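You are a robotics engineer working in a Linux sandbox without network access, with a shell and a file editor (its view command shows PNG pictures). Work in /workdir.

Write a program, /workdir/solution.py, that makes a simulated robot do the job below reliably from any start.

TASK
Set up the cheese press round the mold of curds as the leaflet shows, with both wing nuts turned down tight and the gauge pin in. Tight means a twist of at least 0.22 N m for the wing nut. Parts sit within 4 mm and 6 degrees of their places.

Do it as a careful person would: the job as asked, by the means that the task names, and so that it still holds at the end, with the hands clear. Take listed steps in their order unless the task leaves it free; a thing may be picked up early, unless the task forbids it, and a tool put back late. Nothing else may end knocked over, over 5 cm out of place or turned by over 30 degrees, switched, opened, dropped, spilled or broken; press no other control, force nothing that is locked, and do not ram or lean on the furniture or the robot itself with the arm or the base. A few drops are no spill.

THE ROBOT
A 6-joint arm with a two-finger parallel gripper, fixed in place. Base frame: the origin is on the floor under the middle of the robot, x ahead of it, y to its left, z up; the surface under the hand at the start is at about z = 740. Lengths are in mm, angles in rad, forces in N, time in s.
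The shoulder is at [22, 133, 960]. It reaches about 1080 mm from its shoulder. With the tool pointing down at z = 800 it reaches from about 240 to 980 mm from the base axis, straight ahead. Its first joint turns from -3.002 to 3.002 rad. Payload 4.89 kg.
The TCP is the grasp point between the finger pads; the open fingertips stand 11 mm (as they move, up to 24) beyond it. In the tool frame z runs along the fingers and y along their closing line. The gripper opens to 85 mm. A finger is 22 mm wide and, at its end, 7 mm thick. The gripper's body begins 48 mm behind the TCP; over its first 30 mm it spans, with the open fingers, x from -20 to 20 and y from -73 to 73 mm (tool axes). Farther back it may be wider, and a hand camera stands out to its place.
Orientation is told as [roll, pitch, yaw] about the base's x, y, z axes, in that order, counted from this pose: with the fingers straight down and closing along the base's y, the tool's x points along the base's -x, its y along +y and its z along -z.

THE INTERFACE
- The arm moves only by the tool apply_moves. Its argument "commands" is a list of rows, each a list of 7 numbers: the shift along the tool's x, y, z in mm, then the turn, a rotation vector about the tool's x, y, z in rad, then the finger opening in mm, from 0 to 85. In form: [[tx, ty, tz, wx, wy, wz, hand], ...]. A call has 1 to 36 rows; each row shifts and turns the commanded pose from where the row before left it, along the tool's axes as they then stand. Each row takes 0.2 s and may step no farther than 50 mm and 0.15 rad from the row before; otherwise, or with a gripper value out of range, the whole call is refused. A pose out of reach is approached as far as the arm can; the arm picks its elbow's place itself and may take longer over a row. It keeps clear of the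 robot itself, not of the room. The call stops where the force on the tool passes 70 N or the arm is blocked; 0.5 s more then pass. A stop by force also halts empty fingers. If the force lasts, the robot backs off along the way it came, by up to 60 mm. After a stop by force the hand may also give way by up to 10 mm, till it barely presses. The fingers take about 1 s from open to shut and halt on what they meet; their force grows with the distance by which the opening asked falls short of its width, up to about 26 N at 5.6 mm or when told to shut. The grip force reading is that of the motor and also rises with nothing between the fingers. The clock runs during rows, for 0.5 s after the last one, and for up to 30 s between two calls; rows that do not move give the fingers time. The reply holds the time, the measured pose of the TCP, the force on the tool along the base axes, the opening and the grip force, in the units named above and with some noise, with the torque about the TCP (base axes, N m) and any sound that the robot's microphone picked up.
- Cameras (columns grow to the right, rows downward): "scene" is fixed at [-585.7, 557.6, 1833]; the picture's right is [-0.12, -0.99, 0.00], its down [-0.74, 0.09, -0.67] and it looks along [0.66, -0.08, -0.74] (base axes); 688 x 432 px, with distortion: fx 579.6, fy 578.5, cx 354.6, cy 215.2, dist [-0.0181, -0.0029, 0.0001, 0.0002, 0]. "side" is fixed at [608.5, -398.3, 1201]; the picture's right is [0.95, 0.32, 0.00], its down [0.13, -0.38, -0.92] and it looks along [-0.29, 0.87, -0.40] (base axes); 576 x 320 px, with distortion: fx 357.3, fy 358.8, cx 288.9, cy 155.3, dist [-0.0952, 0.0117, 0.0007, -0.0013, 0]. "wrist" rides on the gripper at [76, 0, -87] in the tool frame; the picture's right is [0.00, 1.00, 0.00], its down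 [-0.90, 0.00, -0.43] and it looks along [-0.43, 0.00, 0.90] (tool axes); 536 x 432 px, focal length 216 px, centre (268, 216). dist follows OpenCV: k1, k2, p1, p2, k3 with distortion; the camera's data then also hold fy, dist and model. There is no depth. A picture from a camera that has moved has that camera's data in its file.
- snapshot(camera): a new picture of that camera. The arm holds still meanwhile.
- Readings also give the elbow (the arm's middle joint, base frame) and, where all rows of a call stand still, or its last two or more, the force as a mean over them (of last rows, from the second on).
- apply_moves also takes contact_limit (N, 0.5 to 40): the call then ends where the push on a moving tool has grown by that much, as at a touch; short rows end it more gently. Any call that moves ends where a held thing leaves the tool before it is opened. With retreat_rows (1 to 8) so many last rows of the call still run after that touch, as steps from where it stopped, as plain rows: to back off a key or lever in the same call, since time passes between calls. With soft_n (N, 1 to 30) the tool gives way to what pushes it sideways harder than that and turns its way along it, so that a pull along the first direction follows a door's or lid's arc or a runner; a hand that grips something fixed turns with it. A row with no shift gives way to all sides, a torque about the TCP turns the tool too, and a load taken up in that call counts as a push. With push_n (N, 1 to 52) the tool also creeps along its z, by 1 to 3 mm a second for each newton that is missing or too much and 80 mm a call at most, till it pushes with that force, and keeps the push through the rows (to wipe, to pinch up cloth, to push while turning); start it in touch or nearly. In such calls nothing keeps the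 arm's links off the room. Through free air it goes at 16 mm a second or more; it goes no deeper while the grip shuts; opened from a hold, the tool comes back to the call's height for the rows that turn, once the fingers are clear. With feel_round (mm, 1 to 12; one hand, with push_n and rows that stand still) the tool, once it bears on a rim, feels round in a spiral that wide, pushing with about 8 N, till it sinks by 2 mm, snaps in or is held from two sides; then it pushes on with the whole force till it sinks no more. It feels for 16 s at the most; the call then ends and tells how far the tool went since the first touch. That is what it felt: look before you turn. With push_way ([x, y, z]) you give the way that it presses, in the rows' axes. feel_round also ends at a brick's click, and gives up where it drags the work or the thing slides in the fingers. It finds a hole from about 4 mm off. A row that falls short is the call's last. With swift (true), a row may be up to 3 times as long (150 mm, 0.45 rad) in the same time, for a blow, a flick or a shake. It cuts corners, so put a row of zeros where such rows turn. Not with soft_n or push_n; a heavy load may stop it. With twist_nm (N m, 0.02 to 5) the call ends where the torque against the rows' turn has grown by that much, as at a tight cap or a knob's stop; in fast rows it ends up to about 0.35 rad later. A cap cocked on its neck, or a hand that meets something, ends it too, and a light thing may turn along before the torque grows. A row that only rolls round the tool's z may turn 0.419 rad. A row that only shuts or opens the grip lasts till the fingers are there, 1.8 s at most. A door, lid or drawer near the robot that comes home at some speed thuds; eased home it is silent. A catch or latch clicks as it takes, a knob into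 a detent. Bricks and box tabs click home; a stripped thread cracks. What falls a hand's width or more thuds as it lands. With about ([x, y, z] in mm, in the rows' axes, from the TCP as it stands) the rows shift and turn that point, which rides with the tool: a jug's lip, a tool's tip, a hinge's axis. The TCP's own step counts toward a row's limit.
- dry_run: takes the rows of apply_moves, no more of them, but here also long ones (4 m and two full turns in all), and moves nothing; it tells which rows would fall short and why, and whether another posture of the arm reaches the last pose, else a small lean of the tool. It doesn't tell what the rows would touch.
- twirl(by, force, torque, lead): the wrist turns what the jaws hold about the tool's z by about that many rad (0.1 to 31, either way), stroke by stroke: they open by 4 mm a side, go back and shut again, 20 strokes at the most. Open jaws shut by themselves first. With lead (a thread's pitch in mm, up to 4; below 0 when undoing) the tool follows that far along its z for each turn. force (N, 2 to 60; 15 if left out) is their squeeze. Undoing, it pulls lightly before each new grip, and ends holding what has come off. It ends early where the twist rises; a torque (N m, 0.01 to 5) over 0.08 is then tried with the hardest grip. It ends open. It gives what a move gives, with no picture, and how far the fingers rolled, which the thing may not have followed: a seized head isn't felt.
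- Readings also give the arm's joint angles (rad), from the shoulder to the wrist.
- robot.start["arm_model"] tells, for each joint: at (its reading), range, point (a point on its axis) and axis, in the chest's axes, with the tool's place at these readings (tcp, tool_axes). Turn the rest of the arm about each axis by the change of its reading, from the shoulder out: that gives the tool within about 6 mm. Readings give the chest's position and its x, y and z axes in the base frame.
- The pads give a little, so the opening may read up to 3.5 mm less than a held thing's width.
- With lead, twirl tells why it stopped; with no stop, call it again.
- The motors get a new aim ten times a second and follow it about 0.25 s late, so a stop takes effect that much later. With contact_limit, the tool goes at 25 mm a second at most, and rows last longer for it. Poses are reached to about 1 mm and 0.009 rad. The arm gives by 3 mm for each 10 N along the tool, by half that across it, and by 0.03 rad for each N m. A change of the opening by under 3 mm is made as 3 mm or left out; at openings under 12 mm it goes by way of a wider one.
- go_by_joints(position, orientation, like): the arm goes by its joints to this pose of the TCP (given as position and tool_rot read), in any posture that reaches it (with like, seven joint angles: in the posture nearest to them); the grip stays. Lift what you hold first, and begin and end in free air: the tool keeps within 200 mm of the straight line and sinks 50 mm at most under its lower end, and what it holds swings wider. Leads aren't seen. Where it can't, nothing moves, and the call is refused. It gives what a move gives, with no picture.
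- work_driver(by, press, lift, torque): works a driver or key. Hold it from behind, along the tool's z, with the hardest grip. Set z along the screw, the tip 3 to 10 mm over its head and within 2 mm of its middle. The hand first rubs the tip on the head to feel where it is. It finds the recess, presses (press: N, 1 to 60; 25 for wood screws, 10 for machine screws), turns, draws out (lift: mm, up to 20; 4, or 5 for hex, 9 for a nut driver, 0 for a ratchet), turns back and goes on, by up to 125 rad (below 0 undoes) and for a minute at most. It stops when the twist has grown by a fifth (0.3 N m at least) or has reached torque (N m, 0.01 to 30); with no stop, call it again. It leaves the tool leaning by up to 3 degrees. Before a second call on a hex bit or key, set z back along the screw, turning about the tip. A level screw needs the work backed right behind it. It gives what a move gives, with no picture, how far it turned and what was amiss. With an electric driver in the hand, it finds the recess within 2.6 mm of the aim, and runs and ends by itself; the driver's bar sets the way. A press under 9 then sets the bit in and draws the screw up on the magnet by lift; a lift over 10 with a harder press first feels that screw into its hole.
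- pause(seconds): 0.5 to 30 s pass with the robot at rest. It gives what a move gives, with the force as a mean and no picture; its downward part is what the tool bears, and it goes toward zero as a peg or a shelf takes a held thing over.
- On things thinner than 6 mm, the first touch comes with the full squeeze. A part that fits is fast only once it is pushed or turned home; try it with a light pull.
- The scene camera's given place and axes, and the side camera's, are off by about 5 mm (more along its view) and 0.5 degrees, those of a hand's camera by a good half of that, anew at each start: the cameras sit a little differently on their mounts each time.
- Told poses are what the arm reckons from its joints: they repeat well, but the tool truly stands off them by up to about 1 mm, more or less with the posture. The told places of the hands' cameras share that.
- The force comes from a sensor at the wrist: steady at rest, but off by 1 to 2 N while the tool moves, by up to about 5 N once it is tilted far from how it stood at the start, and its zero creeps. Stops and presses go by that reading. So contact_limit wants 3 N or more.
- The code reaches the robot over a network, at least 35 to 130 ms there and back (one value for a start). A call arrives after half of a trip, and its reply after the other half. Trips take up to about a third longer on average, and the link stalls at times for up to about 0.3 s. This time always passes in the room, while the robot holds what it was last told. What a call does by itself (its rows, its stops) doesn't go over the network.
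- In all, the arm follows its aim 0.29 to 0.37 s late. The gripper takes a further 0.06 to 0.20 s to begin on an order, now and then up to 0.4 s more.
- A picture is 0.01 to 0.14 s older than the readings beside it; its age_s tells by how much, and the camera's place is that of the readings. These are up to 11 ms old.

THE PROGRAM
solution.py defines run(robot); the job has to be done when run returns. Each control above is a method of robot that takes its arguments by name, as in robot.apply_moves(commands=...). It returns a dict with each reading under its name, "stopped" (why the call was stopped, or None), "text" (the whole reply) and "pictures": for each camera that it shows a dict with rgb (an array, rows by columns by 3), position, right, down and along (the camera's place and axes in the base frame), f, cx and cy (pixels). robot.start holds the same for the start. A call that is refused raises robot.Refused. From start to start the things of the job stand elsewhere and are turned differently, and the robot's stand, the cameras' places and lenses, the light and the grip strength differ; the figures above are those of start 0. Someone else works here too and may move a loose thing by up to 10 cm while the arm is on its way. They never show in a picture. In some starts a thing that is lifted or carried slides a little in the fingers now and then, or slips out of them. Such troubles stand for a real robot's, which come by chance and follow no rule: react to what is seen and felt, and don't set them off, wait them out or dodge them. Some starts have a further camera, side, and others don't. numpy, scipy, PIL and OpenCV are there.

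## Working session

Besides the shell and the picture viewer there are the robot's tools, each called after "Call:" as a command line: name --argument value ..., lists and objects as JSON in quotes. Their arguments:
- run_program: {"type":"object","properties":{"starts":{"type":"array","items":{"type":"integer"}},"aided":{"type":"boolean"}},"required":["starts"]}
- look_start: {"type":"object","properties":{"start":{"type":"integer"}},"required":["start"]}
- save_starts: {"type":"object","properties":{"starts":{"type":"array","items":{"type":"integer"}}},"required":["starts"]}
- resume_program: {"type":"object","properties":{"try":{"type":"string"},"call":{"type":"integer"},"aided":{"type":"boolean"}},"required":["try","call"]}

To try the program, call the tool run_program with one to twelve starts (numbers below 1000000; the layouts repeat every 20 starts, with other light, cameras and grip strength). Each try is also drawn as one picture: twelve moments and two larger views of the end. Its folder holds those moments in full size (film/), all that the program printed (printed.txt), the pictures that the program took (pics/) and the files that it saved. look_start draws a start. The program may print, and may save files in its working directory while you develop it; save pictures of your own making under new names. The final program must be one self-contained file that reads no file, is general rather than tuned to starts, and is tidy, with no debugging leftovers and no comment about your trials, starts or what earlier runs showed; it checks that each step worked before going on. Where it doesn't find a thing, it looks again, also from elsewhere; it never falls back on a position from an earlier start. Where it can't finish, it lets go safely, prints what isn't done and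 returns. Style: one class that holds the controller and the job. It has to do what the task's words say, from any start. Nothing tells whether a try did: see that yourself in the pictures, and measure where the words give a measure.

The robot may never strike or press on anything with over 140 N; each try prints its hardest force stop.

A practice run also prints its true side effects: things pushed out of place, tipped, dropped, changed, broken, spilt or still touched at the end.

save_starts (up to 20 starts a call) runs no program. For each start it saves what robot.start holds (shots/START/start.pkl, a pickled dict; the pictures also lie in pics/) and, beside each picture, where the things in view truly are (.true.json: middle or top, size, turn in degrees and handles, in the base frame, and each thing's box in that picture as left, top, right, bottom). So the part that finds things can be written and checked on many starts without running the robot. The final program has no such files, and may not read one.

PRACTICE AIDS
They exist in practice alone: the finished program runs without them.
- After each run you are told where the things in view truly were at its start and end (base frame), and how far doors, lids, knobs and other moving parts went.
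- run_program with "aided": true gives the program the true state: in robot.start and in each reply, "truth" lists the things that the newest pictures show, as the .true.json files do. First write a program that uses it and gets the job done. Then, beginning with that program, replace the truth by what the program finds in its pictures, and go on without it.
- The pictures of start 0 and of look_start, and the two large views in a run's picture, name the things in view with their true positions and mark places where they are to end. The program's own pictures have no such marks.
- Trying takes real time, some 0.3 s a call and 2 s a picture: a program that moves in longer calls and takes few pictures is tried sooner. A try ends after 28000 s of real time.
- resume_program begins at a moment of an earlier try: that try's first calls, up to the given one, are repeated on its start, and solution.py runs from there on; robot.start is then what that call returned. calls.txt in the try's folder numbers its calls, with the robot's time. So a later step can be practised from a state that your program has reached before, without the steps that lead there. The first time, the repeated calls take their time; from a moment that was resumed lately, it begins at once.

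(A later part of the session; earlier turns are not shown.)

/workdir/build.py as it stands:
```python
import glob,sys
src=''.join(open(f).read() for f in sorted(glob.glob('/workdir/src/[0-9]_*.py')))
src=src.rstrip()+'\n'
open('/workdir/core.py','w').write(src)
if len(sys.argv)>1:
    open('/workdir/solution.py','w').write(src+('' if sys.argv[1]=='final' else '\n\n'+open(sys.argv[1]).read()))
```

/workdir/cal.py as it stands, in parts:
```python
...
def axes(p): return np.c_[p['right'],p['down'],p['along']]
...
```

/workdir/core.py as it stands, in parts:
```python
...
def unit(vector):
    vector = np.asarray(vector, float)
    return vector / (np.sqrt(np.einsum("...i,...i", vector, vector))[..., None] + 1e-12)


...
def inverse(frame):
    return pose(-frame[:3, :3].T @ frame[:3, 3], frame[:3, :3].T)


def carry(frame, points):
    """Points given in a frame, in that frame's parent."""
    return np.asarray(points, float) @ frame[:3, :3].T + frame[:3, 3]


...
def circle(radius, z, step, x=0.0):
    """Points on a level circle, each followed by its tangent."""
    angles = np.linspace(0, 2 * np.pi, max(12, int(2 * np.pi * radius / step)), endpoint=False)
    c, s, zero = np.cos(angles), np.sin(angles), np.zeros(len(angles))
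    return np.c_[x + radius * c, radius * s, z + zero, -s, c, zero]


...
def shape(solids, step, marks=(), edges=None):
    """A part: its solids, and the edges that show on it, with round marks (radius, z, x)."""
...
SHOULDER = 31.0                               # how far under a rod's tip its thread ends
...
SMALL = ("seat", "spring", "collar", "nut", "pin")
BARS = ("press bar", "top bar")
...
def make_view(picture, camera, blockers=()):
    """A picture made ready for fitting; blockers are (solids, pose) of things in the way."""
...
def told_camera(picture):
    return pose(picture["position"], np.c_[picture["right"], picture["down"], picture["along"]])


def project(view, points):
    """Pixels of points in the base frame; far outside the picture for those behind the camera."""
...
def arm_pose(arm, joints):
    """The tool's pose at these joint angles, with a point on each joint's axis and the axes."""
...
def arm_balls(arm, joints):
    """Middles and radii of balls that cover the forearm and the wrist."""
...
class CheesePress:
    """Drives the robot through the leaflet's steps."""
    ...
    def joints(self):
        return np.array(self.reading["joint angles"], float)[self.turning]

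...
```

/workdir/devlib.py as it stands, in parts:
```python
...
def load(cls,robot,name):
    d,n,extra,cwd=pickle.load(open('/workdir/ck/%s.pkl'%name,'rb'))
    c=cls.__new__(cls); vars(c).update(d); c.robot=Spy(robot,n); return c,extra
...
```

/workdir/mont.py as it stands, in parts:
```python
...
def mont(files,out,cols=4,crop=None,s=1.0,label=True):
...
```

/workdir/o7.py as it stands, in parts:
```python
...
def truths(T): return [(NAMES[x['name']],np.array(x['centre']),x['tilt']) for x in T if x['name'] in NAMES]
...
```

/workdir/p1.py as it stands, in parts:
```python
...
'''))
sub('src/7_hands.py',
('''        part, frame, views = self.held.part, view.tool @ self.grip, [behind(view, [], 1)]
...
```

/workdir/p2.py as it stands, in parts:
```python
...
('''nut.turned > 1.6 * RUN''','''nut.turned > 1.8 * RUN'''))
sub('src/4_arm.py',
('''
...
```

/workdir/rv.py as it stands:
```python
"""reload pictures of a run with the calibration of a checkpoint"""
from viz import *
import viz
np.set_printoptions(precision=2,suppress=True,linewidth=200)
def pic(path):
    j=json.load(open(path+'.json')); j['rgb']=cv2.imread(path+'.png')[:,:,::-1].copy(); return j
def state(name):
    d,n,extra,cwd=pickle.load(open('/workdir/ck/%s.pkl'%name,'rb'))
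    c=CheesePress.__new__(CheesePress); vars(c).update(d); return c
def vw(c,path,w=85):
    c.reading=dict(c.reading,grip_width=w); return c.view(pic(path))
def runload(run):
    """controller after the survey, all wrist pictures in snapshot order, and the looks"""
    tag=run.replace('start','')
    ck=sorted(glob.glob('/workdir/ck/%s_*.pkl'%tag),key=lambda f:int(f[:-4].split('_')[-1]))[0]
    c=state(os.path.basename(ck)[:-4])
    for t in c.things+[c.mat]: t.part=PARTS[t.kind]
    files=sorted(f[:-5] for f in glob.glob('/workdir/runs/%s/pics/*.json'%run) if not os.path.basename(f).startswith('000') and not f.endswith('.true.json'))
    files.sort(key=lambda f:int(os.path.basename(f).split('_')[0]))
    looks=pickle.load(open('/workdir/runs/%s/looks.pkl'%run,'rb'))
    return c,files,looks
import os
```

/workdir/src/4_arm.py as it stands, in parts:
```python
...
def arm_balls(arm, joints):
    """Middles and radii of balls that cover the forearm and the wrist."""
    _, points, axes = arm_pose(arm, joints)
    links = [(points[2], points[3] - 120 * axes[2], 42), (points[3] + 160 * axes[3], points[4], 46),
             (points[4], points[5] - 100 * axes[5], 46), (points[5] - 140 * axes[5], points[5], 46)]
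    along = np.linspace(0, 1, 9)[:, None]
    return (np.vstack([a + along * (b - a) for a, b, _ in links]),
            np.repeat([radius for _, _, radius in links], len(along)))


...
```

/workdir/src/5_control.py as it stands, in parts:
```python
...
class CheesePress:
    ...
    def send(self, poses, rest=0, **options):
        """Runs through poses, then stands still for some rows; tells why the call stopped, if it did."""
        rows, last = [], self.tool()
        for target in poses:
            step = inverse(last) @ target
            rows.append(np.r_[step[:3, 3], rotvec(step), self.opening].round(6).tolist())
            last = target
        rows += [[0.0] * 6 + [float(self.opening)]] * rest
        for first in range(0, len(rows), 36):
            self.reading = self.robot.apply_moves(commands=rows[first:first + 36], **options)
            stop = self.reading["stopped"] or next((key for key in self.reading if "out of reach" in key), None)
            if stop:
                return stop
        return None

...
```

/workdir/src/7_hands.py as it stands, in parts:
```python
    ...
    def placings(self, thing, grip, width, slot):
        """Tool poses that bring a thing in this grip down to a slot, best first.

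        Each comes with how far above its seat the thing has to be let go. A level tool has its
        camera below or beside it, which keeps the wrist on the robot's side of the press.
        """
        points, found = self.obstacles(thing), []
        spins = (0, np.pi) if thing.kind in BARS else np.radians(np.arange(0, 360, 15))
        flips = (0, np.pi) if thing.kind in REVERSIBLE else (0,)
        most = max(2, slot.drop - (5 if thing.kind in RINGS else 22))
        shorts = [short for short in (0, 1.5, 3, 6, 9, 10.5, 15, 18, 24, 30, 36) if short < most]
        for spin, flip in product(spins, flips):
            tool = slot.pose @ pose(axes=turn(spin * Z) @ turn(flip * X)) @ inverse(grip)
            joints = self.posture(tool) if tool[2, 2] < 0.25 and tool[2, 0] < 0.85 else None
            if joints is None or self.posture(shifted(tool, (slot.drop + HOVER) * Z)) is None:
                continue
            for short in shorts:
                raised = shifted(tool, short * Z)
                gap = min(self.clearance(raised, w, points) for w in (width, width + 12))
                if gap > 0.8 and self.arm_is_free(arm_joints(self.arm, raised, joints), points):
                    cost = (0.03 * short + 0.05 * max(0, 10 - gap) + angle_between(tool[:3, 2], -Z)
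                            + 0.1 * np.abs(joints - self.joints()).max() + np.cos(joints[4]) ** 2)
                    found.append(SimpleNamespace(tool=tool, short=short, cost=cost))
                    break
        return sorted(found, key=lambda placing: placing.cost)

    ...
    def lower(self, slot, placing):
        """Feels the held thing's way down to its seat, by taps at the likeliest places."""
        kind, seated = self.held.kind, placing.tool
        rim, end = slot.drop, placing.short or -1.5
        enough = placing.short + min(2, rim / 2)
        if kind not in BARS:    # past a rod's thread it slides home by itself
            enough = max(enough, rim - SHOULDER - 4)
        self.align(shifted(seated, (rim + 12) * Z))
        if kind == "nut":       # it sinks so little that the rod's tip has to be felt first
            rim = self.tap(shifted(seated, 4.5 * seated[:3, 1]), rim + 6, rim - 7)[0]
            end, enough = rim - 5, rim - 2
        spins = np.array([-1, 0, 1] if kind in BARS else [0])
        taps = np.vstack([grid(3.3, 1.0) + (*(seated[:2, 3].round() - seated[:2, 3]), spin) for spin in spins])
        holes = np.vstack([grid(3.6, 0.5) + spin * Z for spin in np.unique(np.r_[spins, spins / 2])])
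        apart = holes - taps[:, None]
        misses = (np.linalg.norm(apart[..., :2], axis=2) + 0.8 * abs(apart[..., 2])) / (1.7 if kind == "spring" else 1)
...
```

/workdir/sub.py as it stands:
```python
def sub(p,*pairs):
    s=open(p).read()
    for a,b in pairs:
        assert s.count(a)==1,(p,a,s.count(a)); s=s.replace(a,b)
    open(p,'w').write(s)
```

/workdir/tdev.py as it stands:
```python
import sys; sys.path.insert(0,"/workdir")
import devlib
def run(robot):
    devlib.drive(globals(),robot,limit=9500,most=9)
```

```bash
cd /workdir && ls runs/029_start77/film runs/028_start57/film runs/030_start48/film; awk '/ #39[3-9] | #40[0-9] /' runs/029_start77/log.txt | cut -c1-190
```

```text
runs/028_start57/film:
00_0s.png
01_37s.png
02_78s.png
03_134s.png
04_191s.png
05_265s.png
06_369s.png
07_512s.png
08_702s.png
09_821s.png
10_961s.png
11_1102s.png

runs/029_start77/film:
00_0s.png
01_37s.png
02_79s.png
03_137s.png
04_233s.png
05_323s.png
06_504s.png
07_692s.png
08_903s.png
09_1062s.png
10_1251s.png
11_1431s.png

runs/030_start48/film:
00_0s.png
01_37s.png
02_84s.png
03_142s.png
04_204s.png
05_292s.png
06_404s.png
07_555s.png
08_774s.png
09_907s.png
10_1063s.png
11_1193s.png
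  #393 R2697 apply n=1  t=731 p=[339.2 637.3 986.9] r=[-127.8  -89.3 -172.7] F=[-0.7 -1.5  1.1] M=[-0.19  0.18 -0.02] w=17.2 g=19 j6=-0.01  
  #394 R2700 apply n=2  t=732 p=[339.5 637.5 978.9] r=[-160.8  -89.1 -140.2] F=[-0.8 -1.3  1.4] M=[-0.22  0.19 -0.03] w=17.2 g=19 j6=-0.00  
  #395 R2702 apply n=1  t=733 p=[339.3 637.5 978.7] r=[-103.2  -89.2  162.7] F=[-0.9 -1.3  1. ] M=[-0.19  0.16 -0.05] w=17.2 g=19 j6=-0.01  
  #396 R2724 apply n=36 {'contact_limit': 4.0} t=741 p=[339.6 636.7 922.1] r=[-120.9  -89.1 -179.5] F=[-0.8 -1.3  0.9] M=[-0.17  0.15 -0.03] w=17.2 g=19 j6=-0.01  {'the forearm leant on some
  #397 R2734 apply n=4 {'contact_limit': 4.0} t=742 p=[338.9 635.8 923.6] r=[-137.7  -88.7 -162.7] F=[-0.7 -1.4  0.7] M=[-0.14  0.15 -0.03] w=17.2 g=19 j6=-0.01  {'the forearm leant on somet
  #398 R2745 apply n=1  t=743 p=[339.7 636.6 921.8] r=[-118.5  -89.1  178. ] F=[-0.9 -1.4  0.6] M=[-0.14  0.13 -0.07] w=17.2 g=18 j6=-0.01  {'the forearm leant on something, up to 122 N': ''
  #399 R2753 apply n=2  t=744 p=[339.7 637.9 923.6] r=[-116.9  -89.6  176.4] F=[-1.2 -2.2  0.7] M=[-0.15  0.13 -0.03] w=17.2 g=19 j6=-0.01  {'the forearm leant on something, up to 57 N': '',
  #400 R2757 apply n=1  t=746 p=[338.9 636.9 927.5] r=[-170.   -89.4 -130.5] F=[-1.5 -0.9  0.5] M=[-0.13  0.13 -0.16] w=17.2 g=19 j6=0.00  {'hardest press of base, trunk or arm so far': '122
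  #401 R2781 apply n=14 {'contact_limit': 4.0} t=749 p=[338.  635.8 934.9] r=[ 172.4  -88.9 -113. ] F=[ 1.5  1.5 -1.3] M=[-0.04  0.06  0.01] w=17.2 g=19 j6=0.01 stopped in row 12: the arm wa
  #402 R2790 apply n=1  t=750 p=[337.8 635.9 938.8] r=[ 173.9  -88.8 -114.4] F=[-0.7 -1.6  0.2] M=[-0.07  0.1  -0.01] w=17.2 g=19 j6=0.01  {'hardest press of base, trunk or arm so far': '122
  #403 R2793 apply n=2  t=751 p=[337.8 636.9 938.8] r=[-113.5  -89.5  173. ] F=[-0.5 -1.8  1.1] M=[-0.19  0.16  0.  ] w=17.2 g=19 j6=-0.01  {'hardest press of base, trunk or arm so far': '12
  #404 R2797 apply n=1  t=752 p=[337.8 636.8 938.9] r=[-166.1  -89.3 -134.5] F=[-0.7 -1.7  0.4] M=[-0.11  0.11  0.  ] w=17.2 g=19 j6=-0.00  {'hardest press of base, trunk or arm so far': '12
  #405 R2820 apply n=21 {'contact_limit': 4.0} t=757 p=[337.6 636.2 934. ] r=[-167.2  -89.1 -133.4] F=[ 1.2  1.6 -0.8] M=[-0.14  0.13 -0.07] w=17.2 g=19 j6=-0.00 stopped in row 18: the arm w
  #406 R2827 apply n=1  t=758 p=[337.4 636.2 938. ] r=[-168.5  -89.  -132.1] F=[-0.7 -1.8  0.1] M=[-0.09  0.1   0.  ] w=17.2 g=19 j6=-0.00  {'hardest press of base, trunk or arm so far': '12
  #407 R2831 apply n=2  t=759 p=[337.6 638.3 938.3] r=[-139.5  -89.3 -161.1] F=[-1.6 -2.   1. ] M=[-0.2   0.16 -0.07] w=17.2 g=19 j6=-0.01  {'hardest press of base, trunk or arm so far': '12
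  #408 R2856 apply n=21 {'contact_limit': 4.0} t=764 p=[337.4 636.9 934.3] r=[-155.   -89.  -145.7] F=[-0.2 -1.1 -0.5] M=[0.01 0.04 0.03] w=17.2 g=19 j6=-0.01 stopped in row 20: the arm was 
  #409 R2860 apply n=1  t=766 p=[337.4 636.9 938.8] r=[-156.   -89.  -144.7] F=[ 0.  -0.9 -0.3] M=[-0.02  0.05  0.02] w=17.2 g=19 j6=-0.01  {'hardest press of base, trunk or arm so far': '12
```

View /workdir/runs/028_start57/film/08_702s.png

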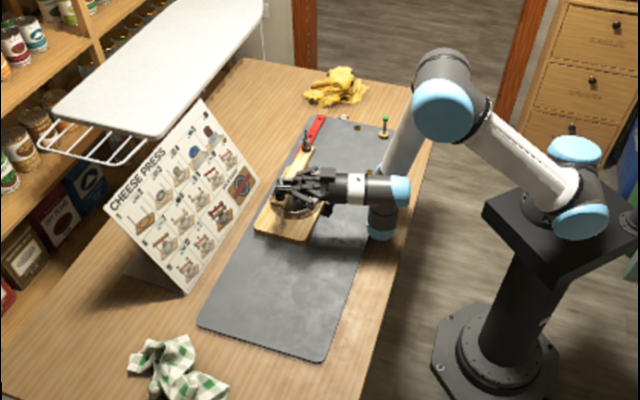

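```bash
cd /workdir && cat > o36.py <<'E'
from o7 import *
for run,n in (('028_start57',402),('029_start77',396),('032_start60',316),('030_start48',348)):
    c,files,looks=runload(run); M=inverse(c.mat.pose)
    for l in ([l for l in looks if l['n']<n][-1],[l for l in looks if l['n']>n][0]):
        print(run,l['n'],[(k,carry(M,p).round().astype(int).tolist(),t) for k,p,t in truths(l['truth']) if k in SMALL+BARS+('base',)])
E
python3 o36.py; python3 - <<'E'
import cv2
im=cv2.imread('/workdir/runs/028_start57/film/08_702s.png'); print(im.shape)
h,w=im.shape[:2]; s=w/640
cv2.imwrite('/workdir/pics/m2.png',cv2.resize(im[int(110*s):int(270*s),int(290*s):int(450*s)],(900,900),interpolation=cv2.INTER_CUBIC))
E
```

```text
028_start57 386 [('base', [1, 60, 101], 0), ('press bar', [0, 60, 126], 0), ('top bar', [291, 121, 6], 0), ('seat', [95, 59, 138], 0), ('spring', [240, -185, -3], 90), ('collar', [387, -8, 4], 0), ('seat', [-94, 61, 138], 180), ('spring', [96, 60, 158], 0), ('collar', [196, -100, 4], 0), ('pin', [376, -99, 40], 0), ('nut', [433, 53, -3], 142), ('nut', [291, -169, -2], 0)]
028_start57 431 [('base', [1, 61, 101], 0), ('press bar', [0, 60, 126], 0), ('top bar', [291, 121, 6], 0), ('seat', [96, 60, 138], 0), ('spring', [-95, 60, 158], 180), ('collar', [387, -8, 4], 0), ('seat', [-95, 62, 138], 180), ('spring', [96, 60, 158], 0), ('collar', [196, -99, 4], 0), ('pin', [376, -99, 40], 0), ('nut', [434, 54, -3], 141), ('nut', [291, -169, -2], 0)]
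029_start77 389 [('base', [1, 60, 100], 0), ('press bar', [0, 61, 125], 0), ('top bar', [290, 120, 5], 0), ('seat', [95, 59, 137], 0), ('spring', [-89, 17, 309], 89), ('collar', [386, -9, 3], 0), ('seat', [-95, 61, 137], 180), ('spring', [95, 59, 157], 0), ('collar', [195, -100, 3], 0), ('pin', [375, -100, 39], 0), ('nut', [432, 53, -4], 142), ('nut', [290, -170, -3], 0)]
029_start77 422 [('base', [0, 61, 100], 0), ('press bar', [0, 61, 125], 0), ('top bar', [290, 120, 5], 0), ('seat', [95, 59, 137], 0), ('spring', [-95, 62, 157], 180), ('collar', [386, -9, 3], 0), ('seat', [-95, 62, 137], 180), ('spring', [95, 59, 157], 0), ('collar', [195, -99, 3], 0), ('pin', [375, -100, 39], 0), ('nut', [433, 54, -4], 141), ('nut', [290, -170, -3], 0)]
032_start60 300 [('base', [1, 36, 100], 0), ('press bar', [1, 36, 125], 0), ('top bar', [291, 121, 5], 0), ('seat', [-94, 35, 137], 0), ('spring', [96, 36, 157], 0), ('collar', [277, -75, 3], 0), ('seat', [96, 36, 137], 0), ('spring', [269, -188, -4], 90), ('collar', [363, 37, 3], 0), ('pin', [376, -99, 39], 0), ('nut', [407, -168, -3], 82), ('nut', [224, 36, 8], 90)]
032_start60 322 [('base', [1, 36, 100], 0), ('press bar', [1, 36, 125], 0), ('top bar', [291, 121, 5], 0), ('seat', [-93, 35, 137], 0), ('spring', [95, 36, 157], 0), ('collar', [277, -75, 3], 0), ('seat', [96, 36, 137], 0), ('spring', [-93, 34, 157], 180), ('collar', [363, 37, 3], 0), ('pin', [376, -99, 39], 0), ('nut', [407, -168, -3], 82), ('nut', [224, 36, 8], 90)]
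030_start48 339 [('base', [-1, 35, 101], 0), ('press bar', [1, 35, 126], 0), ('top bar', [265, 140, 6], 0), ('seat', [95, 36, 138], 0), ('spring', [95, 35, 158], 0), ('collar', [390, 24, 4], 0), ('seat', [-95, 35, 138], 0), ('spring', [-90, -10, 311], 90), ('collar', [371, 85, 4], 0), ('pin', [375, -100, 40], 0), ('nut', [175, -98, 8], 90), ('nut', [417, -36, 8], 90)]
030_start48 352 [('base', [-1, 35, 101], 0), ('press bar', [1, 35, 126], 0), ('top bar', [265, 140, 6], 0), ('seat', [95, 36, 138], 0), ('spring', [94, 35, 158], 0), ('collar', [390, 24, 4], 0), ('seat', [-95, 35, 138], 0), ('spring', [-95, 36, 158], 0), ('collar', [371, 85, 4], 0), ('pin', [375, -100, 40], 0), ('nut', [175, -98, 8], 90), ('nut', [417, -36, 8], 90)]
(400, 640, 3)
```

View /workdir/pics/m2.png

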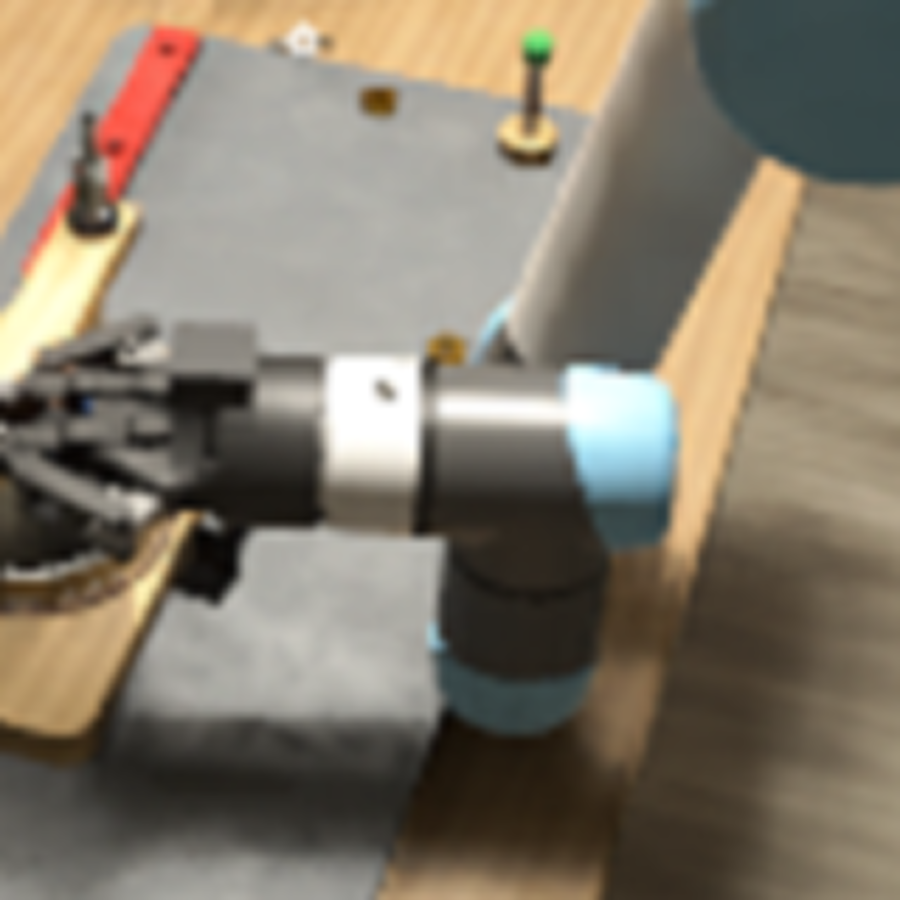

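```bash
cd /workdir && cat > o37.py <<'E'
from rv import *
ims=[]
for n in (0,3,5,12):
    st=pickle.load(open('shots/%d/start.pkl'%n,'rb'))
    c=CheesePress(SimpleNamespace(start=st))
    for cam in ('scene','side'):
        if cam not in st['pictures']: continue
        p=st['pictures'][cam]; v=make_view(p,told_camera(p)); im=np.ascontiguousarray(p['rgb'][:,:,::-1]).copy()
        m,r=arm_balls(c.arm,c.joints())
        for a,b in zip(m,r):
            px=project(v,a); d=(a-v.camera[:3,3])@v.camera[:3,2]
            cv2.circle(im,tuple(int(x) for x in px),int(b*v.focal[0]/d),(0,0,255),1)
        for a in arm_pose(c.arm,c.joints())[1]: cv2.circle(im,tuple(int(x) for x in project(v,a)),3,(0,255,0),-1)
        ims.append(cv2.resize(im,(688,432)))
mont(ims[:4],'pics/m1.png',2)
E
python3 o37.py
```

```text
(no output)
```

View /workdir/pics/m1.png

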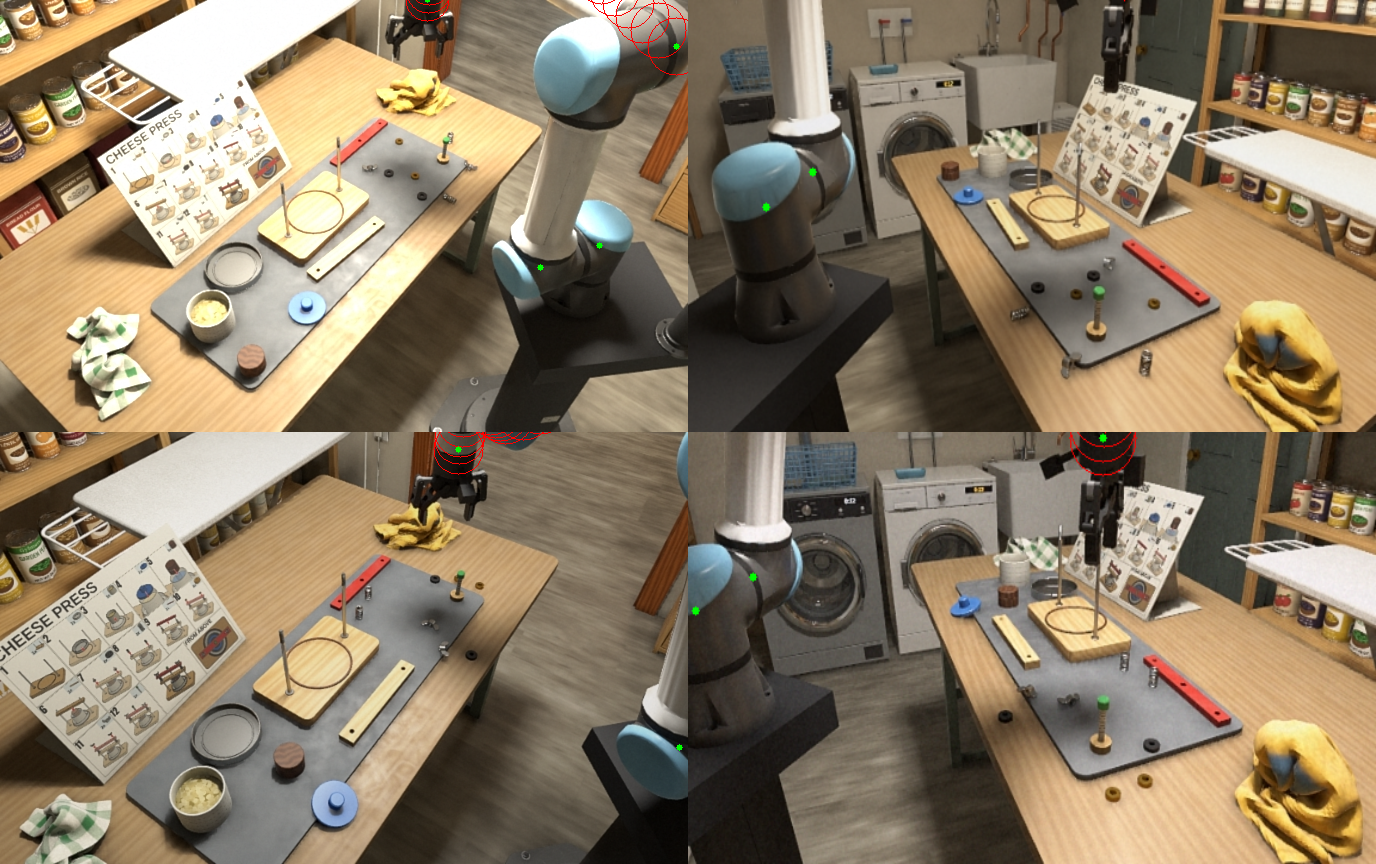

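```bash
cd /workdir && awk '/ #17[2-9] | #18[0-9] | #19[0-9] | #20[0-8] |^#1[7-9][0-9] |^#20[0-8] /' runs/032_start60/log.txt | cut -c1-170
```

```text
  #172 R773 apply n=1  t=306 p=[253.8 462.5 785.7] r=[  0.1   0.7 129.5] F=[-0.9  0.8  0. ] M=[-0.11 -0.12  0.01] w=40.9 g=0 j6=-1.35  
  #173 R778 apply n=7 {'contact_limit': 4.0} t=308 p=[253.7 462.8 779.2] r=[  0.1   0.7 129.5] F=[ 0.3  0.5 -0.2] M=[-0.07  0.05  0.01] w=40.9 g=0 j6=-1.35  
#173 reach 2.87 2.00 False [ 0.26 -0.35  0.79]
  #174 R787 apply n=1  t=310 p=[253.7 462.8 779.4] r=[  0.1   0.7 129.5] F=[ 0.   0.2 -0.3] M=[0.01 0.05 0.03] w=33.9 g=36 j6=-1.35  
  #175 R798 apply n=3 {'contact_limit': 15.0} t=312 p=[253.9 462.3 808.4] r=[  0.1   0.7 129.5] F=[-0.4  0.6 -1.2] M=[-0.08 -0.06 -0.01] w=33.9 g=36 j6=-1.35  
#175 pick press bar z [ 0. -0. -1.] seen 0.80 w 34 33.90 grip [-0.49  0.   18.61]
#175 take press bar 0 0.57
  #176 R808 apply n=9  t=314 p=[ 338.2  507.1 1008.1] r=[  0.1   0.3 135.1] F=[-0.3 -0.3 -0.9] M=[ 0.05 -0.06 -0.01] w=33.9 g=36 j6=-1.52  
  #177 R809 snap wrist
#177 study_grip press bar False 0.70 0.80 [ 0.27 -0.01  0.08] [0.46 0.01 1.55] [ 0.02 -0.18 -0.07]
#177 shows_press True 669.02
#177 study_slot 0.69 [[ 0.8  -0.6  -0.  ] [-0.07 -0.44 -0.  ]]
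#177 aim press bar 0 [ 0.01 -0.01 -1.  ]
  #178 R814 apply n=2  t=315 p=[360.7 529.1 993.6] r=[ -0.3   0.6 135.1] F=[-1.   0.1 -1.1] M=[-0.03 -0.15  0.  ] w=33.9 g=37 j6=-1.52  
  #179 R817 apply n=1  t=316 p=[360.8 529.2 993.6] r=[  0.1   1.1 134.5] F=[-1.1  0.2 -1.8] M=[-0.03 -0.16  0.01] w=33.9 g=37 j6=-1.51  
  #180 R821 apply n=2  t=317 p=[360.9 530.2 985.7] r=[  0.2   1.1 134.5] F=[-0.6  0.4 -0.9] M=[-0.04 -0.1   0.  ] w=33.9 g=37 j6=-1.51  
  #181 R824 apply n=1  t=318 p=[361.  530.2 985.5] r=[  0.1   1.1 135. ] F=[-1.   0.6 -1.3] M=[-0.09 -0.16  0.  ] w=33.9 g=37 j6=-1.51  
  #182 R853 apply n=36 {'contact_limit': 4.0} t=326 p=[361.4 529.9 922.3] r=[  0.2   1.1 135. ] F=[-0.3  0.6 -1.3] M=[-0.09 -0.05  0.  ] w=33.9 g=36 j6=-1.52  
  #183 R882 apply n=16 {'contact_limit': 4.0} t=329 p=[361.4 529.5 901.7] r=[  0.1   1.1 135. ] F=[-0.3  1.3 -1.6] M=[-0.15 -0.02  0.  ] w=33.9 g=36 j6=-1.52 stopped in r
#183 tap [361. 530.] 88 -1.50 (4.10 [ 0.5 -0.6])
  #184 R891 apply n=1  t=330 p=[360.8 529.3 905.7] r=[  0.1   1.  134.9] F=[-1.6  3.1 -1.7] M=[-0.13  0.01 -0.04] w=33.9 g=37 j6=-1.52  
  #185 R901 apply n=2  t=331 p=[360.8 529.3 905.7] r=[  0.1   1.  134.9] F=[-1.5  3.  -1.7] M=[-0.11  0.04 -0.04] w=33.9 g=36 j6=-1.52  
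  #186 R916 apply n=10 {'contact_limit': 4.0} t=333 p=[361.3 529.4 904.5] r=[  0.1   0.8 135. ] F=[-1.7  1.2 -1.8] M=[-0.08 -0.16  0.  ] w=33.9 g=36 j6=-1.52 stopped in r
#186 tap [361. 529.] 8.10 -1.50 (6.90 [ 0.47 -0.17])
  #187 R925 apply n=1  t=334 p=[361.2 529.3 907.8] r=[  0.2   0.9 135.1] F=[-2.5  2.7 -1.9] M=[-0.12 -0.07  0.  ] w=33.9 g=36 j6=-1.52  
  #188 R935 apply n=2  t=335 p=[361.2 529.3 908.3] r=[  0.2   0.9 135.1] F=[-5.   5.  -4.1] M=[-0.08 -0.07  0.  ] w=33.9 g=37 j6=-1.52  
  #189 R943 apply n=1  t=336 p=[360.9 529.2 908.8] r=[  0.   1. 135.] F=[-5.9  3.6 -2.2] M=[-0.02  0.04  0.16] w=33.9 g=36 j6=-1.52  
  #190 R956 apply n=12 {'contact_limit': 4.0} t=337 p=[361.8 529.5 907.6] r=[  0.    0.6 134.9] F=[-3.7  4.1 -1.7] M=[-0.06 -0.03  0.03] w=33.9 g=36 j6=-1.52 stopped in r
#190 tap [362. 529.] 10.90 -1.50 (10.00 [1.23 0.37])
  #191 R963 apply n=1  t=338 p=[361.8 529.7 910. ] r=[ -0.2   0.4 134.6] F=[-5.3  4.7 -4.4] M=[0.06 0.17 0.08] w=33.9 g=36 j6=-1.51  
  #192 R975 apply n=2  t=339 p=[361.8 529.7 912.6] r=[  0.3   0.8 134.7] F=[-4.5  4.3 -3.4] M=[0.24 0.2  0.  ] w=33.9 g=37 j6=-1.51  
  #193 R984 apply n=1  t=340 p=[361.6 529.8 912.9] r=[  0.    1.5 134.7] F=[-4.4  4.5 -0.9] M=[0.06 0.14 0.01] w=33.9 g=36 j6=-1.51  
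  #194 R1001 apply n=15 {'contact_limit': 4.0} t=342 p=[361.7 529.8 910.8] r=[ -0.3   1.4 134.7] F=[-3.   3.3 -2.1] M=[ 0.02 -0.05 -0.05] w=33.9 g=36 j6=-1.51 stopped in 
#194 tap [362. 530.] 14.00 -1.50 (13.20 [ 0.31 -0.18])
  #195 R1010 apply n=1  t=342 p=[361.5 530.  913.9] r=[ -0.2   1.6 134.7] F=[-4.5  5.5 -3.7] M=[-0.15 -0.07 -0.04] w=33.9 g=37 j6=-1.51  
  #196 R1021 apply n=2  t=344 p=[361.4 529.6 914.8] r=[  0.2   1.2 134.6] F=[-5.1  7.2 -4.7] M=[-0.08 -0.12 -0.08] w=33.9 g=37 j6=-1.51  
  #197 R1031 apply n=1  t=344 p=[361.4 529.3 914.8] r=[ -0.2   1.  134.7] F=[-5.   8.5 -3.8] M=[-0.14 -0.16  0.01] w=33.9 g=36 j6=-1.51  
  #198 R1046 apply n=18 {'contact_limit': 4.0} t=346 p=[361.3 529.  913.9] r=[ -0.3   0.4 134.7] F=[-3.3  4.8  0.1] M=[-0.11 -0.08  0.01] w=33.9 g=37 j6=-1.52 stopped in 
#198 tap [361. 529.] 17.20 -1.50 (16.30 [ 0.16 -0.85])
  #199 R1055 apply n=1  t=347 p=[361.3 528.8 915.7] r=[ -0.6   0.8 134.8] F=[-5.6  9.2 -5.7] M=[-0.15 -0.18  0.  ] w=33.9 g=36 j6=-1.52  
  #200 R1068 apply n=2  t=348 p=[361.5 529.5 918.4] r=[  0.    1.1 134.6] F=[-5.   5.3 -3.7] M=[-0.1  -0.08 -0.01] w=33.9 g=36 j6=-1.51  
  #201 R1086 apply n=19 {'contact_limit': 4.0} t=350 p=[361.6 528.8 914.9] r=[  0.    0.4 134.6] F=[-2.9  4.8 -2.7] M=[-0.08 -0.03 -0.03] w=33.9 g=37 j6=-1.52 stopped in 
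#201 tap [361. 530.] 20.30 -1.50 (17.30 [ 0.42 -0.78])
#201 lower press bar 5 17.30
  #202 R1099 apply n=1  t=351 p=[361.6 528.7 914.6] r=[  0.    0.4 134.6] F=[-0.2  0.4 -0.6] M=[-0.05 -0.03  0.  ] w=45.9 g=0 j6=-1.52  
  #203 R1103 apply n=3  t=353 p=[362.5 528.3 951.3] r=[  0.    1.1 134.6] F=[-0.7  0.7 -0.2] M=[-0.09 -0.1  -0.01] w=45.9 g=0 j6=-1.51  
  #204 R1114 apply n=18  t=357 p=[399.7 490.5 984.2] r=[-0.1  0.  44.7] F=[-0.5  0.7  0.1] M=[-0.1  -0.07  0.01] w=85.1 g=0 j6=-0.04  
  #205 R1115 snap wrist
  #206 R1120 apply n=4  t=359 p=[321.7 569.  984.1] r=[ 0.3  0.1 45.2] F=[-0.1  0.2 -0.2] M=[-0.02 -0.03  0.  ] w=85.1 g=0 j6=0.13  
  #207 R1120 snap wrist
#207 check press bar 0.85 0.75 [ 0.65 -0.5  -1.21] [  1.44   0.   100.  ] err[0.5 0.  0.9] T0
#207 advance press bar 359.20 1120.85 50.88
  #208 R1131 apply n=16  t=364 p=[546.  372.2 862.2] r=[-0.2  0.  44.8] F=[-0.3  0.8 -0.3] M=[-0.1  -0.05  0.01] w=85.1 g=0 j6=-0.35  
```

```bash
cd /workdir && python3 - <<'E'
from sub import sub
sub('src/4_arm.py',('''    links = [(points[2], points[3] - 120 * axes[2], 42), (points[3] + 160 * axes[3], points[4], 46),
             (points[4], points[5] - 100 * axes[5], 46), (points[5] - 140 * axes[5], points[5], 46)]
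''','''    links = [(points[2], points[3] + 40 * unit(points[3] - points[2]), 44), (points[3] + 50 * axes[3], points[4], 46),
             (points[4] + 25 * axes[4], points[5] - 100 * axes[5], 46), (points[5] - 140 * axes[5], points[5], 46)]
'''))
sub('src/7_hands.py',('''        enough = placing.short + min(2, rim / 2)
        if kind not in BARS:    # past a rod's thread it slides home by itself
            enough = max(enough, rim - SHOULDER - 4)
''','''        free = rim - SHOULDER - (24 if kind in BARS else 4)     # past a rod's thread it slides home by itself
        enough = max(placing.short + min(2, rim / 2), free)
'''))
sub('src/5_control.py',('''            stop = self.reading["stopped"] or next((key for key in self.reading if "out of reach" in key), None)
''','''            notes = [key for key in self.reading if "out of reach" in key or "leant on" in key]
            stop = self.reading["stopped"] or "; ".join(notes)
'''))
E
python3 build.py tdev.py; sed -i 's/^        if p.short>3 or p.tool\[2,2\]>-0.95: s.notes.append(.*$/        if p.short>3 or p.tool[2,2]>-0.95: s.notes.append("short%.0f\/z%.1f\/w%.0f"%(p.short,p.tool[2,2],arm_pose(s.arm,s.joints())[1][3][2]))/' o25.py; (timeout 570 python3 o25.py 0 1 2 3 4 5 6 7 8 9 > /tmp/a.txt 2>&1 &  timeout 570 python3 o25.py 10 11 12 13 14 15 16 17 18 19 > /tmp/b.txt 2>&1; wait); cat /tmp/a.txt /tmp/b.txt
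```

```text
0 27s 1378 spring: cost1.3/w17 short36/z-0.0/w850 | nut: cost1.7/w15 ASIDE cost1.1/w42 short0/z0.0/w864 | nut: cost1.1/w42 short0/z-0.0/w864
1 24s 1315 seat: cost1.6/w26 short3/z-0.7/w1153 | nut: cost2.1/w15 ASIDE cost3.0/w42 short0/z0.0/w857 | nut: cost1.2/w42 short0/z-0.0/w864
2 25s 1224 press bar: cost0.6/w34 | nut: cost1.2/w42 short0/z-0.0/w864 | nut: cost1.5/w42 short0/z0.0/w864
3 28s 1297 seat: cost1.0/w26 | nut: cost1.2/w42 short0/z0.0/w864 | nut: cost1.8/w42 short0/z-0.0/w864
4 25s 1297 nut: cost1.5/w15 ASIDE cost1.1/w42 short0/z0.0/w864 | nut: cost1.1/w42 short0/z-0.0/w864
5 28s 1331 top bar: cost0.6/w28 | collar: cost1.0/w22 | nut: cost1.2/w42 short0/z-0.0/w864 | nut: cost1.7/w42 short0/z0.0/w864
6 25s 1434 seat: cost0.6/w26 | spring: cost1.2/w17 short0/z-0.3/w885 | collar: cost2.3/w22 short2/z-0.5/w994 | nut: cost1.7/w42 short0/z-0.0/w868 | nut: ASIDE cost1.1/w42 short0/z-0.0/w864
7 28s 1518 collar: cost0.6/w22 | nut: PUSH1 cost1.8/w15 ASIDE ASIDE cost1.1/w42 short0/z-0.0/w864 | nut: cost1.1/w42 short0/z-0.0/w864
8 26s 1399 mold: cost0.6/w4 | seat: cost1.3/w26 short6/z-0.7/w1014 | spring: cost1.1/w17 short36/z-0.0/w842 | top bar: cost1.8/w28 | nut: cost1.8/w42 short0/z0.0/w864 | nut: cost1.2/w42 short0/z0.0/w864
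9 28s 1343 nut: cost1.8/w42 short0/z0.0/w864 | nut: ASIDE cost1.1/w42 short0/z-0.0/w864
10 28s 1399 press bar: cost0.8/w34 | nut: cost0.9/w15 ASIDE cost1.2/w42 short0/z-0.0/w864 | nut: cost1.1/w42 short0/z-0.0/w864
11 26s 1277 top bar: cost0.9/w28 | collar: cost0.8/w22 | nut: cost1.2/w42 short0/z-0.0/w864 | nut: cost1.2/w42 short0/z0.0/w864
12 27s 1330 pusher: cost1.1/w54 | top bar: cost0.6/w28 | nut: cost1.1/w42 short0/z0.0/w864 | nut: cost1.3/w42 short0/z-0.0/w864
13 27s 1323 pusher: cost0.7/w54 | nut: cost3.0/w42 short0/z-0.0/w871 | nut: ASIDE cost1.1/w42 short0/z-0.0/w864
14 26s 1319 press bar: cost0.7/w34 | nut: PUSH1 cost1.6/w42 short0/z-0.0/w864 | nut: cost1.6/w42 short0/z-0.0/w864
15 24s 1294 nut: cost1.6/w42 short0/z-0.0/w864 | nut: ASIDE cost1.1/w42 short0/z-0.0/w864
16 30s 1359 press bar: cost0.7/w34 | nut: cost2.7/w42 short0/z0.0/w857 | nut: ASIDE cost1.1/w42 short0/z-0.0/w864
17 27s 1421 press bar: cost0.7/w34 | seat: cost2.6/w26 short6/z-0.3/w871 | spring: cost1.4/w17 short36/z-0.0/w850 | nut: PUSH1 | nut: ASIDE cost1.1/w42 short0/z-0.0/w864
18 27s 1451 seat: cost1.5/w26 short6/z-0.7/w1015 | collar: cost1.6/w22 short6/z-0.0/w852 | nut: cost2.8/w15 ASIDE cost1.5/w42 short0/z-0.0/w864 | nut: cost1.1/w42 short0/z-0.0/w864
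19 27s 1361 follower: cost0.8/w25 | top bar: cost1.0/w28 | nut: cost1.7/w42 short0/z-0.0/w868 | nut: cost1.1/w42 short0/z0.0/w864
```

```bash
cd /workdir && python3 - <<'E'
from sub import sub
sub('src/7_hands.py',('(0, 1.5, 3, 6, 9, 10.5, 15, 18, 24, 30, 36)','(0, 1.5, 3, 6, 9, 10.5, 15, 18, 24)'))
E
python3 build.py tdev.py; (timeout 570 python3 o25.py 0 8  > /tmp/a.txt 2>&1 &  timeout 570 python3 o25.py 17 18 > /tmp/b.txt 2>&1; wait); cat /tmp/a.txt /tmp/b.txt; cat o28.py; (timeout 400 python3 o28.py 11 240  > /tmp/a.txt 2>&1 &  timeout 400 python3 o28.py 12 240 > /tmp/b.txt 2>&1; wait); cat /tmp/a.txt /tmp/b.txt | cut -c1-200
```

```text
0 29s 1376 spring: cost1.4/w17 short0/z-0.3/w885 | nut: cost1.7/w15 ASIDE cost1.1/w42 short0/z0.0/w864 | nut: cost1.1/w42 short0/z-0.0/w864
8 25s 1425 mold: cost0.6/w4 | seat: cost1.3/w26 short6/z-0.7/w1014 | spring: cost1.3/w17 short24/z-0.0/w838 | top bar: cost1.8/w28 | nut: cost1.8/w42 short0/z0.0/w864 | nut: cost1.2/w42 short0/z0.0/w864
17 30s 1419 press bar: cost0.7/w34 | seat: cost2.6/w26 short6/z-0.3/w871 | spring: cost1.6/w17 short0/z-0.3/w881 | nut: PUSH1 | nut: ASIDE cost1.1/w42 short0/z-0.0/w864
18 26s 1451 seat: cost1.5/w26 short6/z-0.7/w1015 | collar: cost1.6/w22 short6/z-0.0/w852 | nut: cost2.8/w15 ASIDE cost1.5/w42 short0/z-0.0/w864 | nut: cost1.1/w42 short0/z-0.0/w864
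"""dry run of one step with its part at a random place and pose (moved or dropped)"""
from o25 import *
from o26 import top
rng=np.random.default_rng(int(sys.argv[1])); t0=time.time(); ims=[]; N=0
while time.time()-t0<float(sys.argv[2]):
    n=rng.integers(20); c=setup(n); i=rng.integers(len(STEPS)-1); c.notes=[]
    for step in STEPS[:i]:
        t=next(t for t in c.known(step.kind) if not t.step); t.pose=c.slot(step).pose; t.step=step; t.tight=True
    step=STEPS[i]; t=next(t for t in c.known(step.kind) if not t.step); old=t.pose
    for _ in range(50):
        if rng.random()<0.5:
            p=old[:3,3]+grid(100,5)[rng.integers(1200)]; f=shifted(old,p-old[:3,3]); how='moved'
        else:
            p=old[:3,3]+(c.slot(step).pose[:3,3]-old[:3,3])*rng.random()+np.r_[rng.normal(0,40,2),0]; how='dropped'
            R=RESTING[t.kind][0]
            if t.kind=='spring' and rng.random()<.8: R=resting(8.5,90)[0]
            if t.kind=='nut': R=[R,resting(8.5,90)[0],resting(8,126)[0],resting(10.5,180)[0]][rng.integers(4)]
            f=pose(p*(1,1,0),turn(rng.uniform(0,7)*Z))@R
        sk=carry(f,t.part.skin); fl=c.floor(sk)
        if np.ptp(fl)>1 and (t.kind not in BARS or c.floor(f[:3,3][None])[0]<fl.max()): continue
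        f=shifted(f,(fl.max()-sk[:,2].min())*Z); sk=carry(f,t.part.skin)
        if all(distance_to(o.part.solids,carry(inverse(o.pose),sk)).min()>-0.2 for o in c.others(t)) and carry(inverse(c.mat.pose),sk)[:,1].max()<165: break
    else: continue
    t.pose=f; N+=1; c.find=lambda kind,c=c,t=t:(setattr(c,'things',[t]+c.others(t)),Dry.find(c,kind))[1]
    try: c.advance()
    except Setback as e:
        print(n,t.kind,how,'t%.0f'%np.degrees(np.arccos(f[2,2].clip(-1,1))),carry(inverse(c.base.pose),f[:3,3]).round(),'r%.0f'%np.hypot(*f[:2,3]),e,c.notes,flush=True)
print(N,'cases')
2 nut moved t90 [ 340. -160.  -18.] r724 no grip on the nut would do ['PUSH0']
12 top bar dropped t0 [160.  -1. -20.] r830 no free way for the arm []
1 nut dropped t126 [ 96. -35.   8.] r646 no grip on the nut would do ['PUSH0']
15 nut dropped t180 [ 85. -21.  10.] r665 no free spot for the nut ['cost2.5/w17', 'ASIDE']
11 seat dropped t0 [112. -26.   3.] r804 no free way for the arm ['cost2.6/w26']
117 cases
17 press bar moved t0 [  79. -218.  -30.] r488 no grip on the press bar would do ['PUSH0']
9 seat dropped t0 [85. 61.  3.] r799 no free way for the arm ['cost2.2/w26']
151 cases
```

```bash
cd /workdir; python3 build.py tdev.py
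```

```text
(no output)
```

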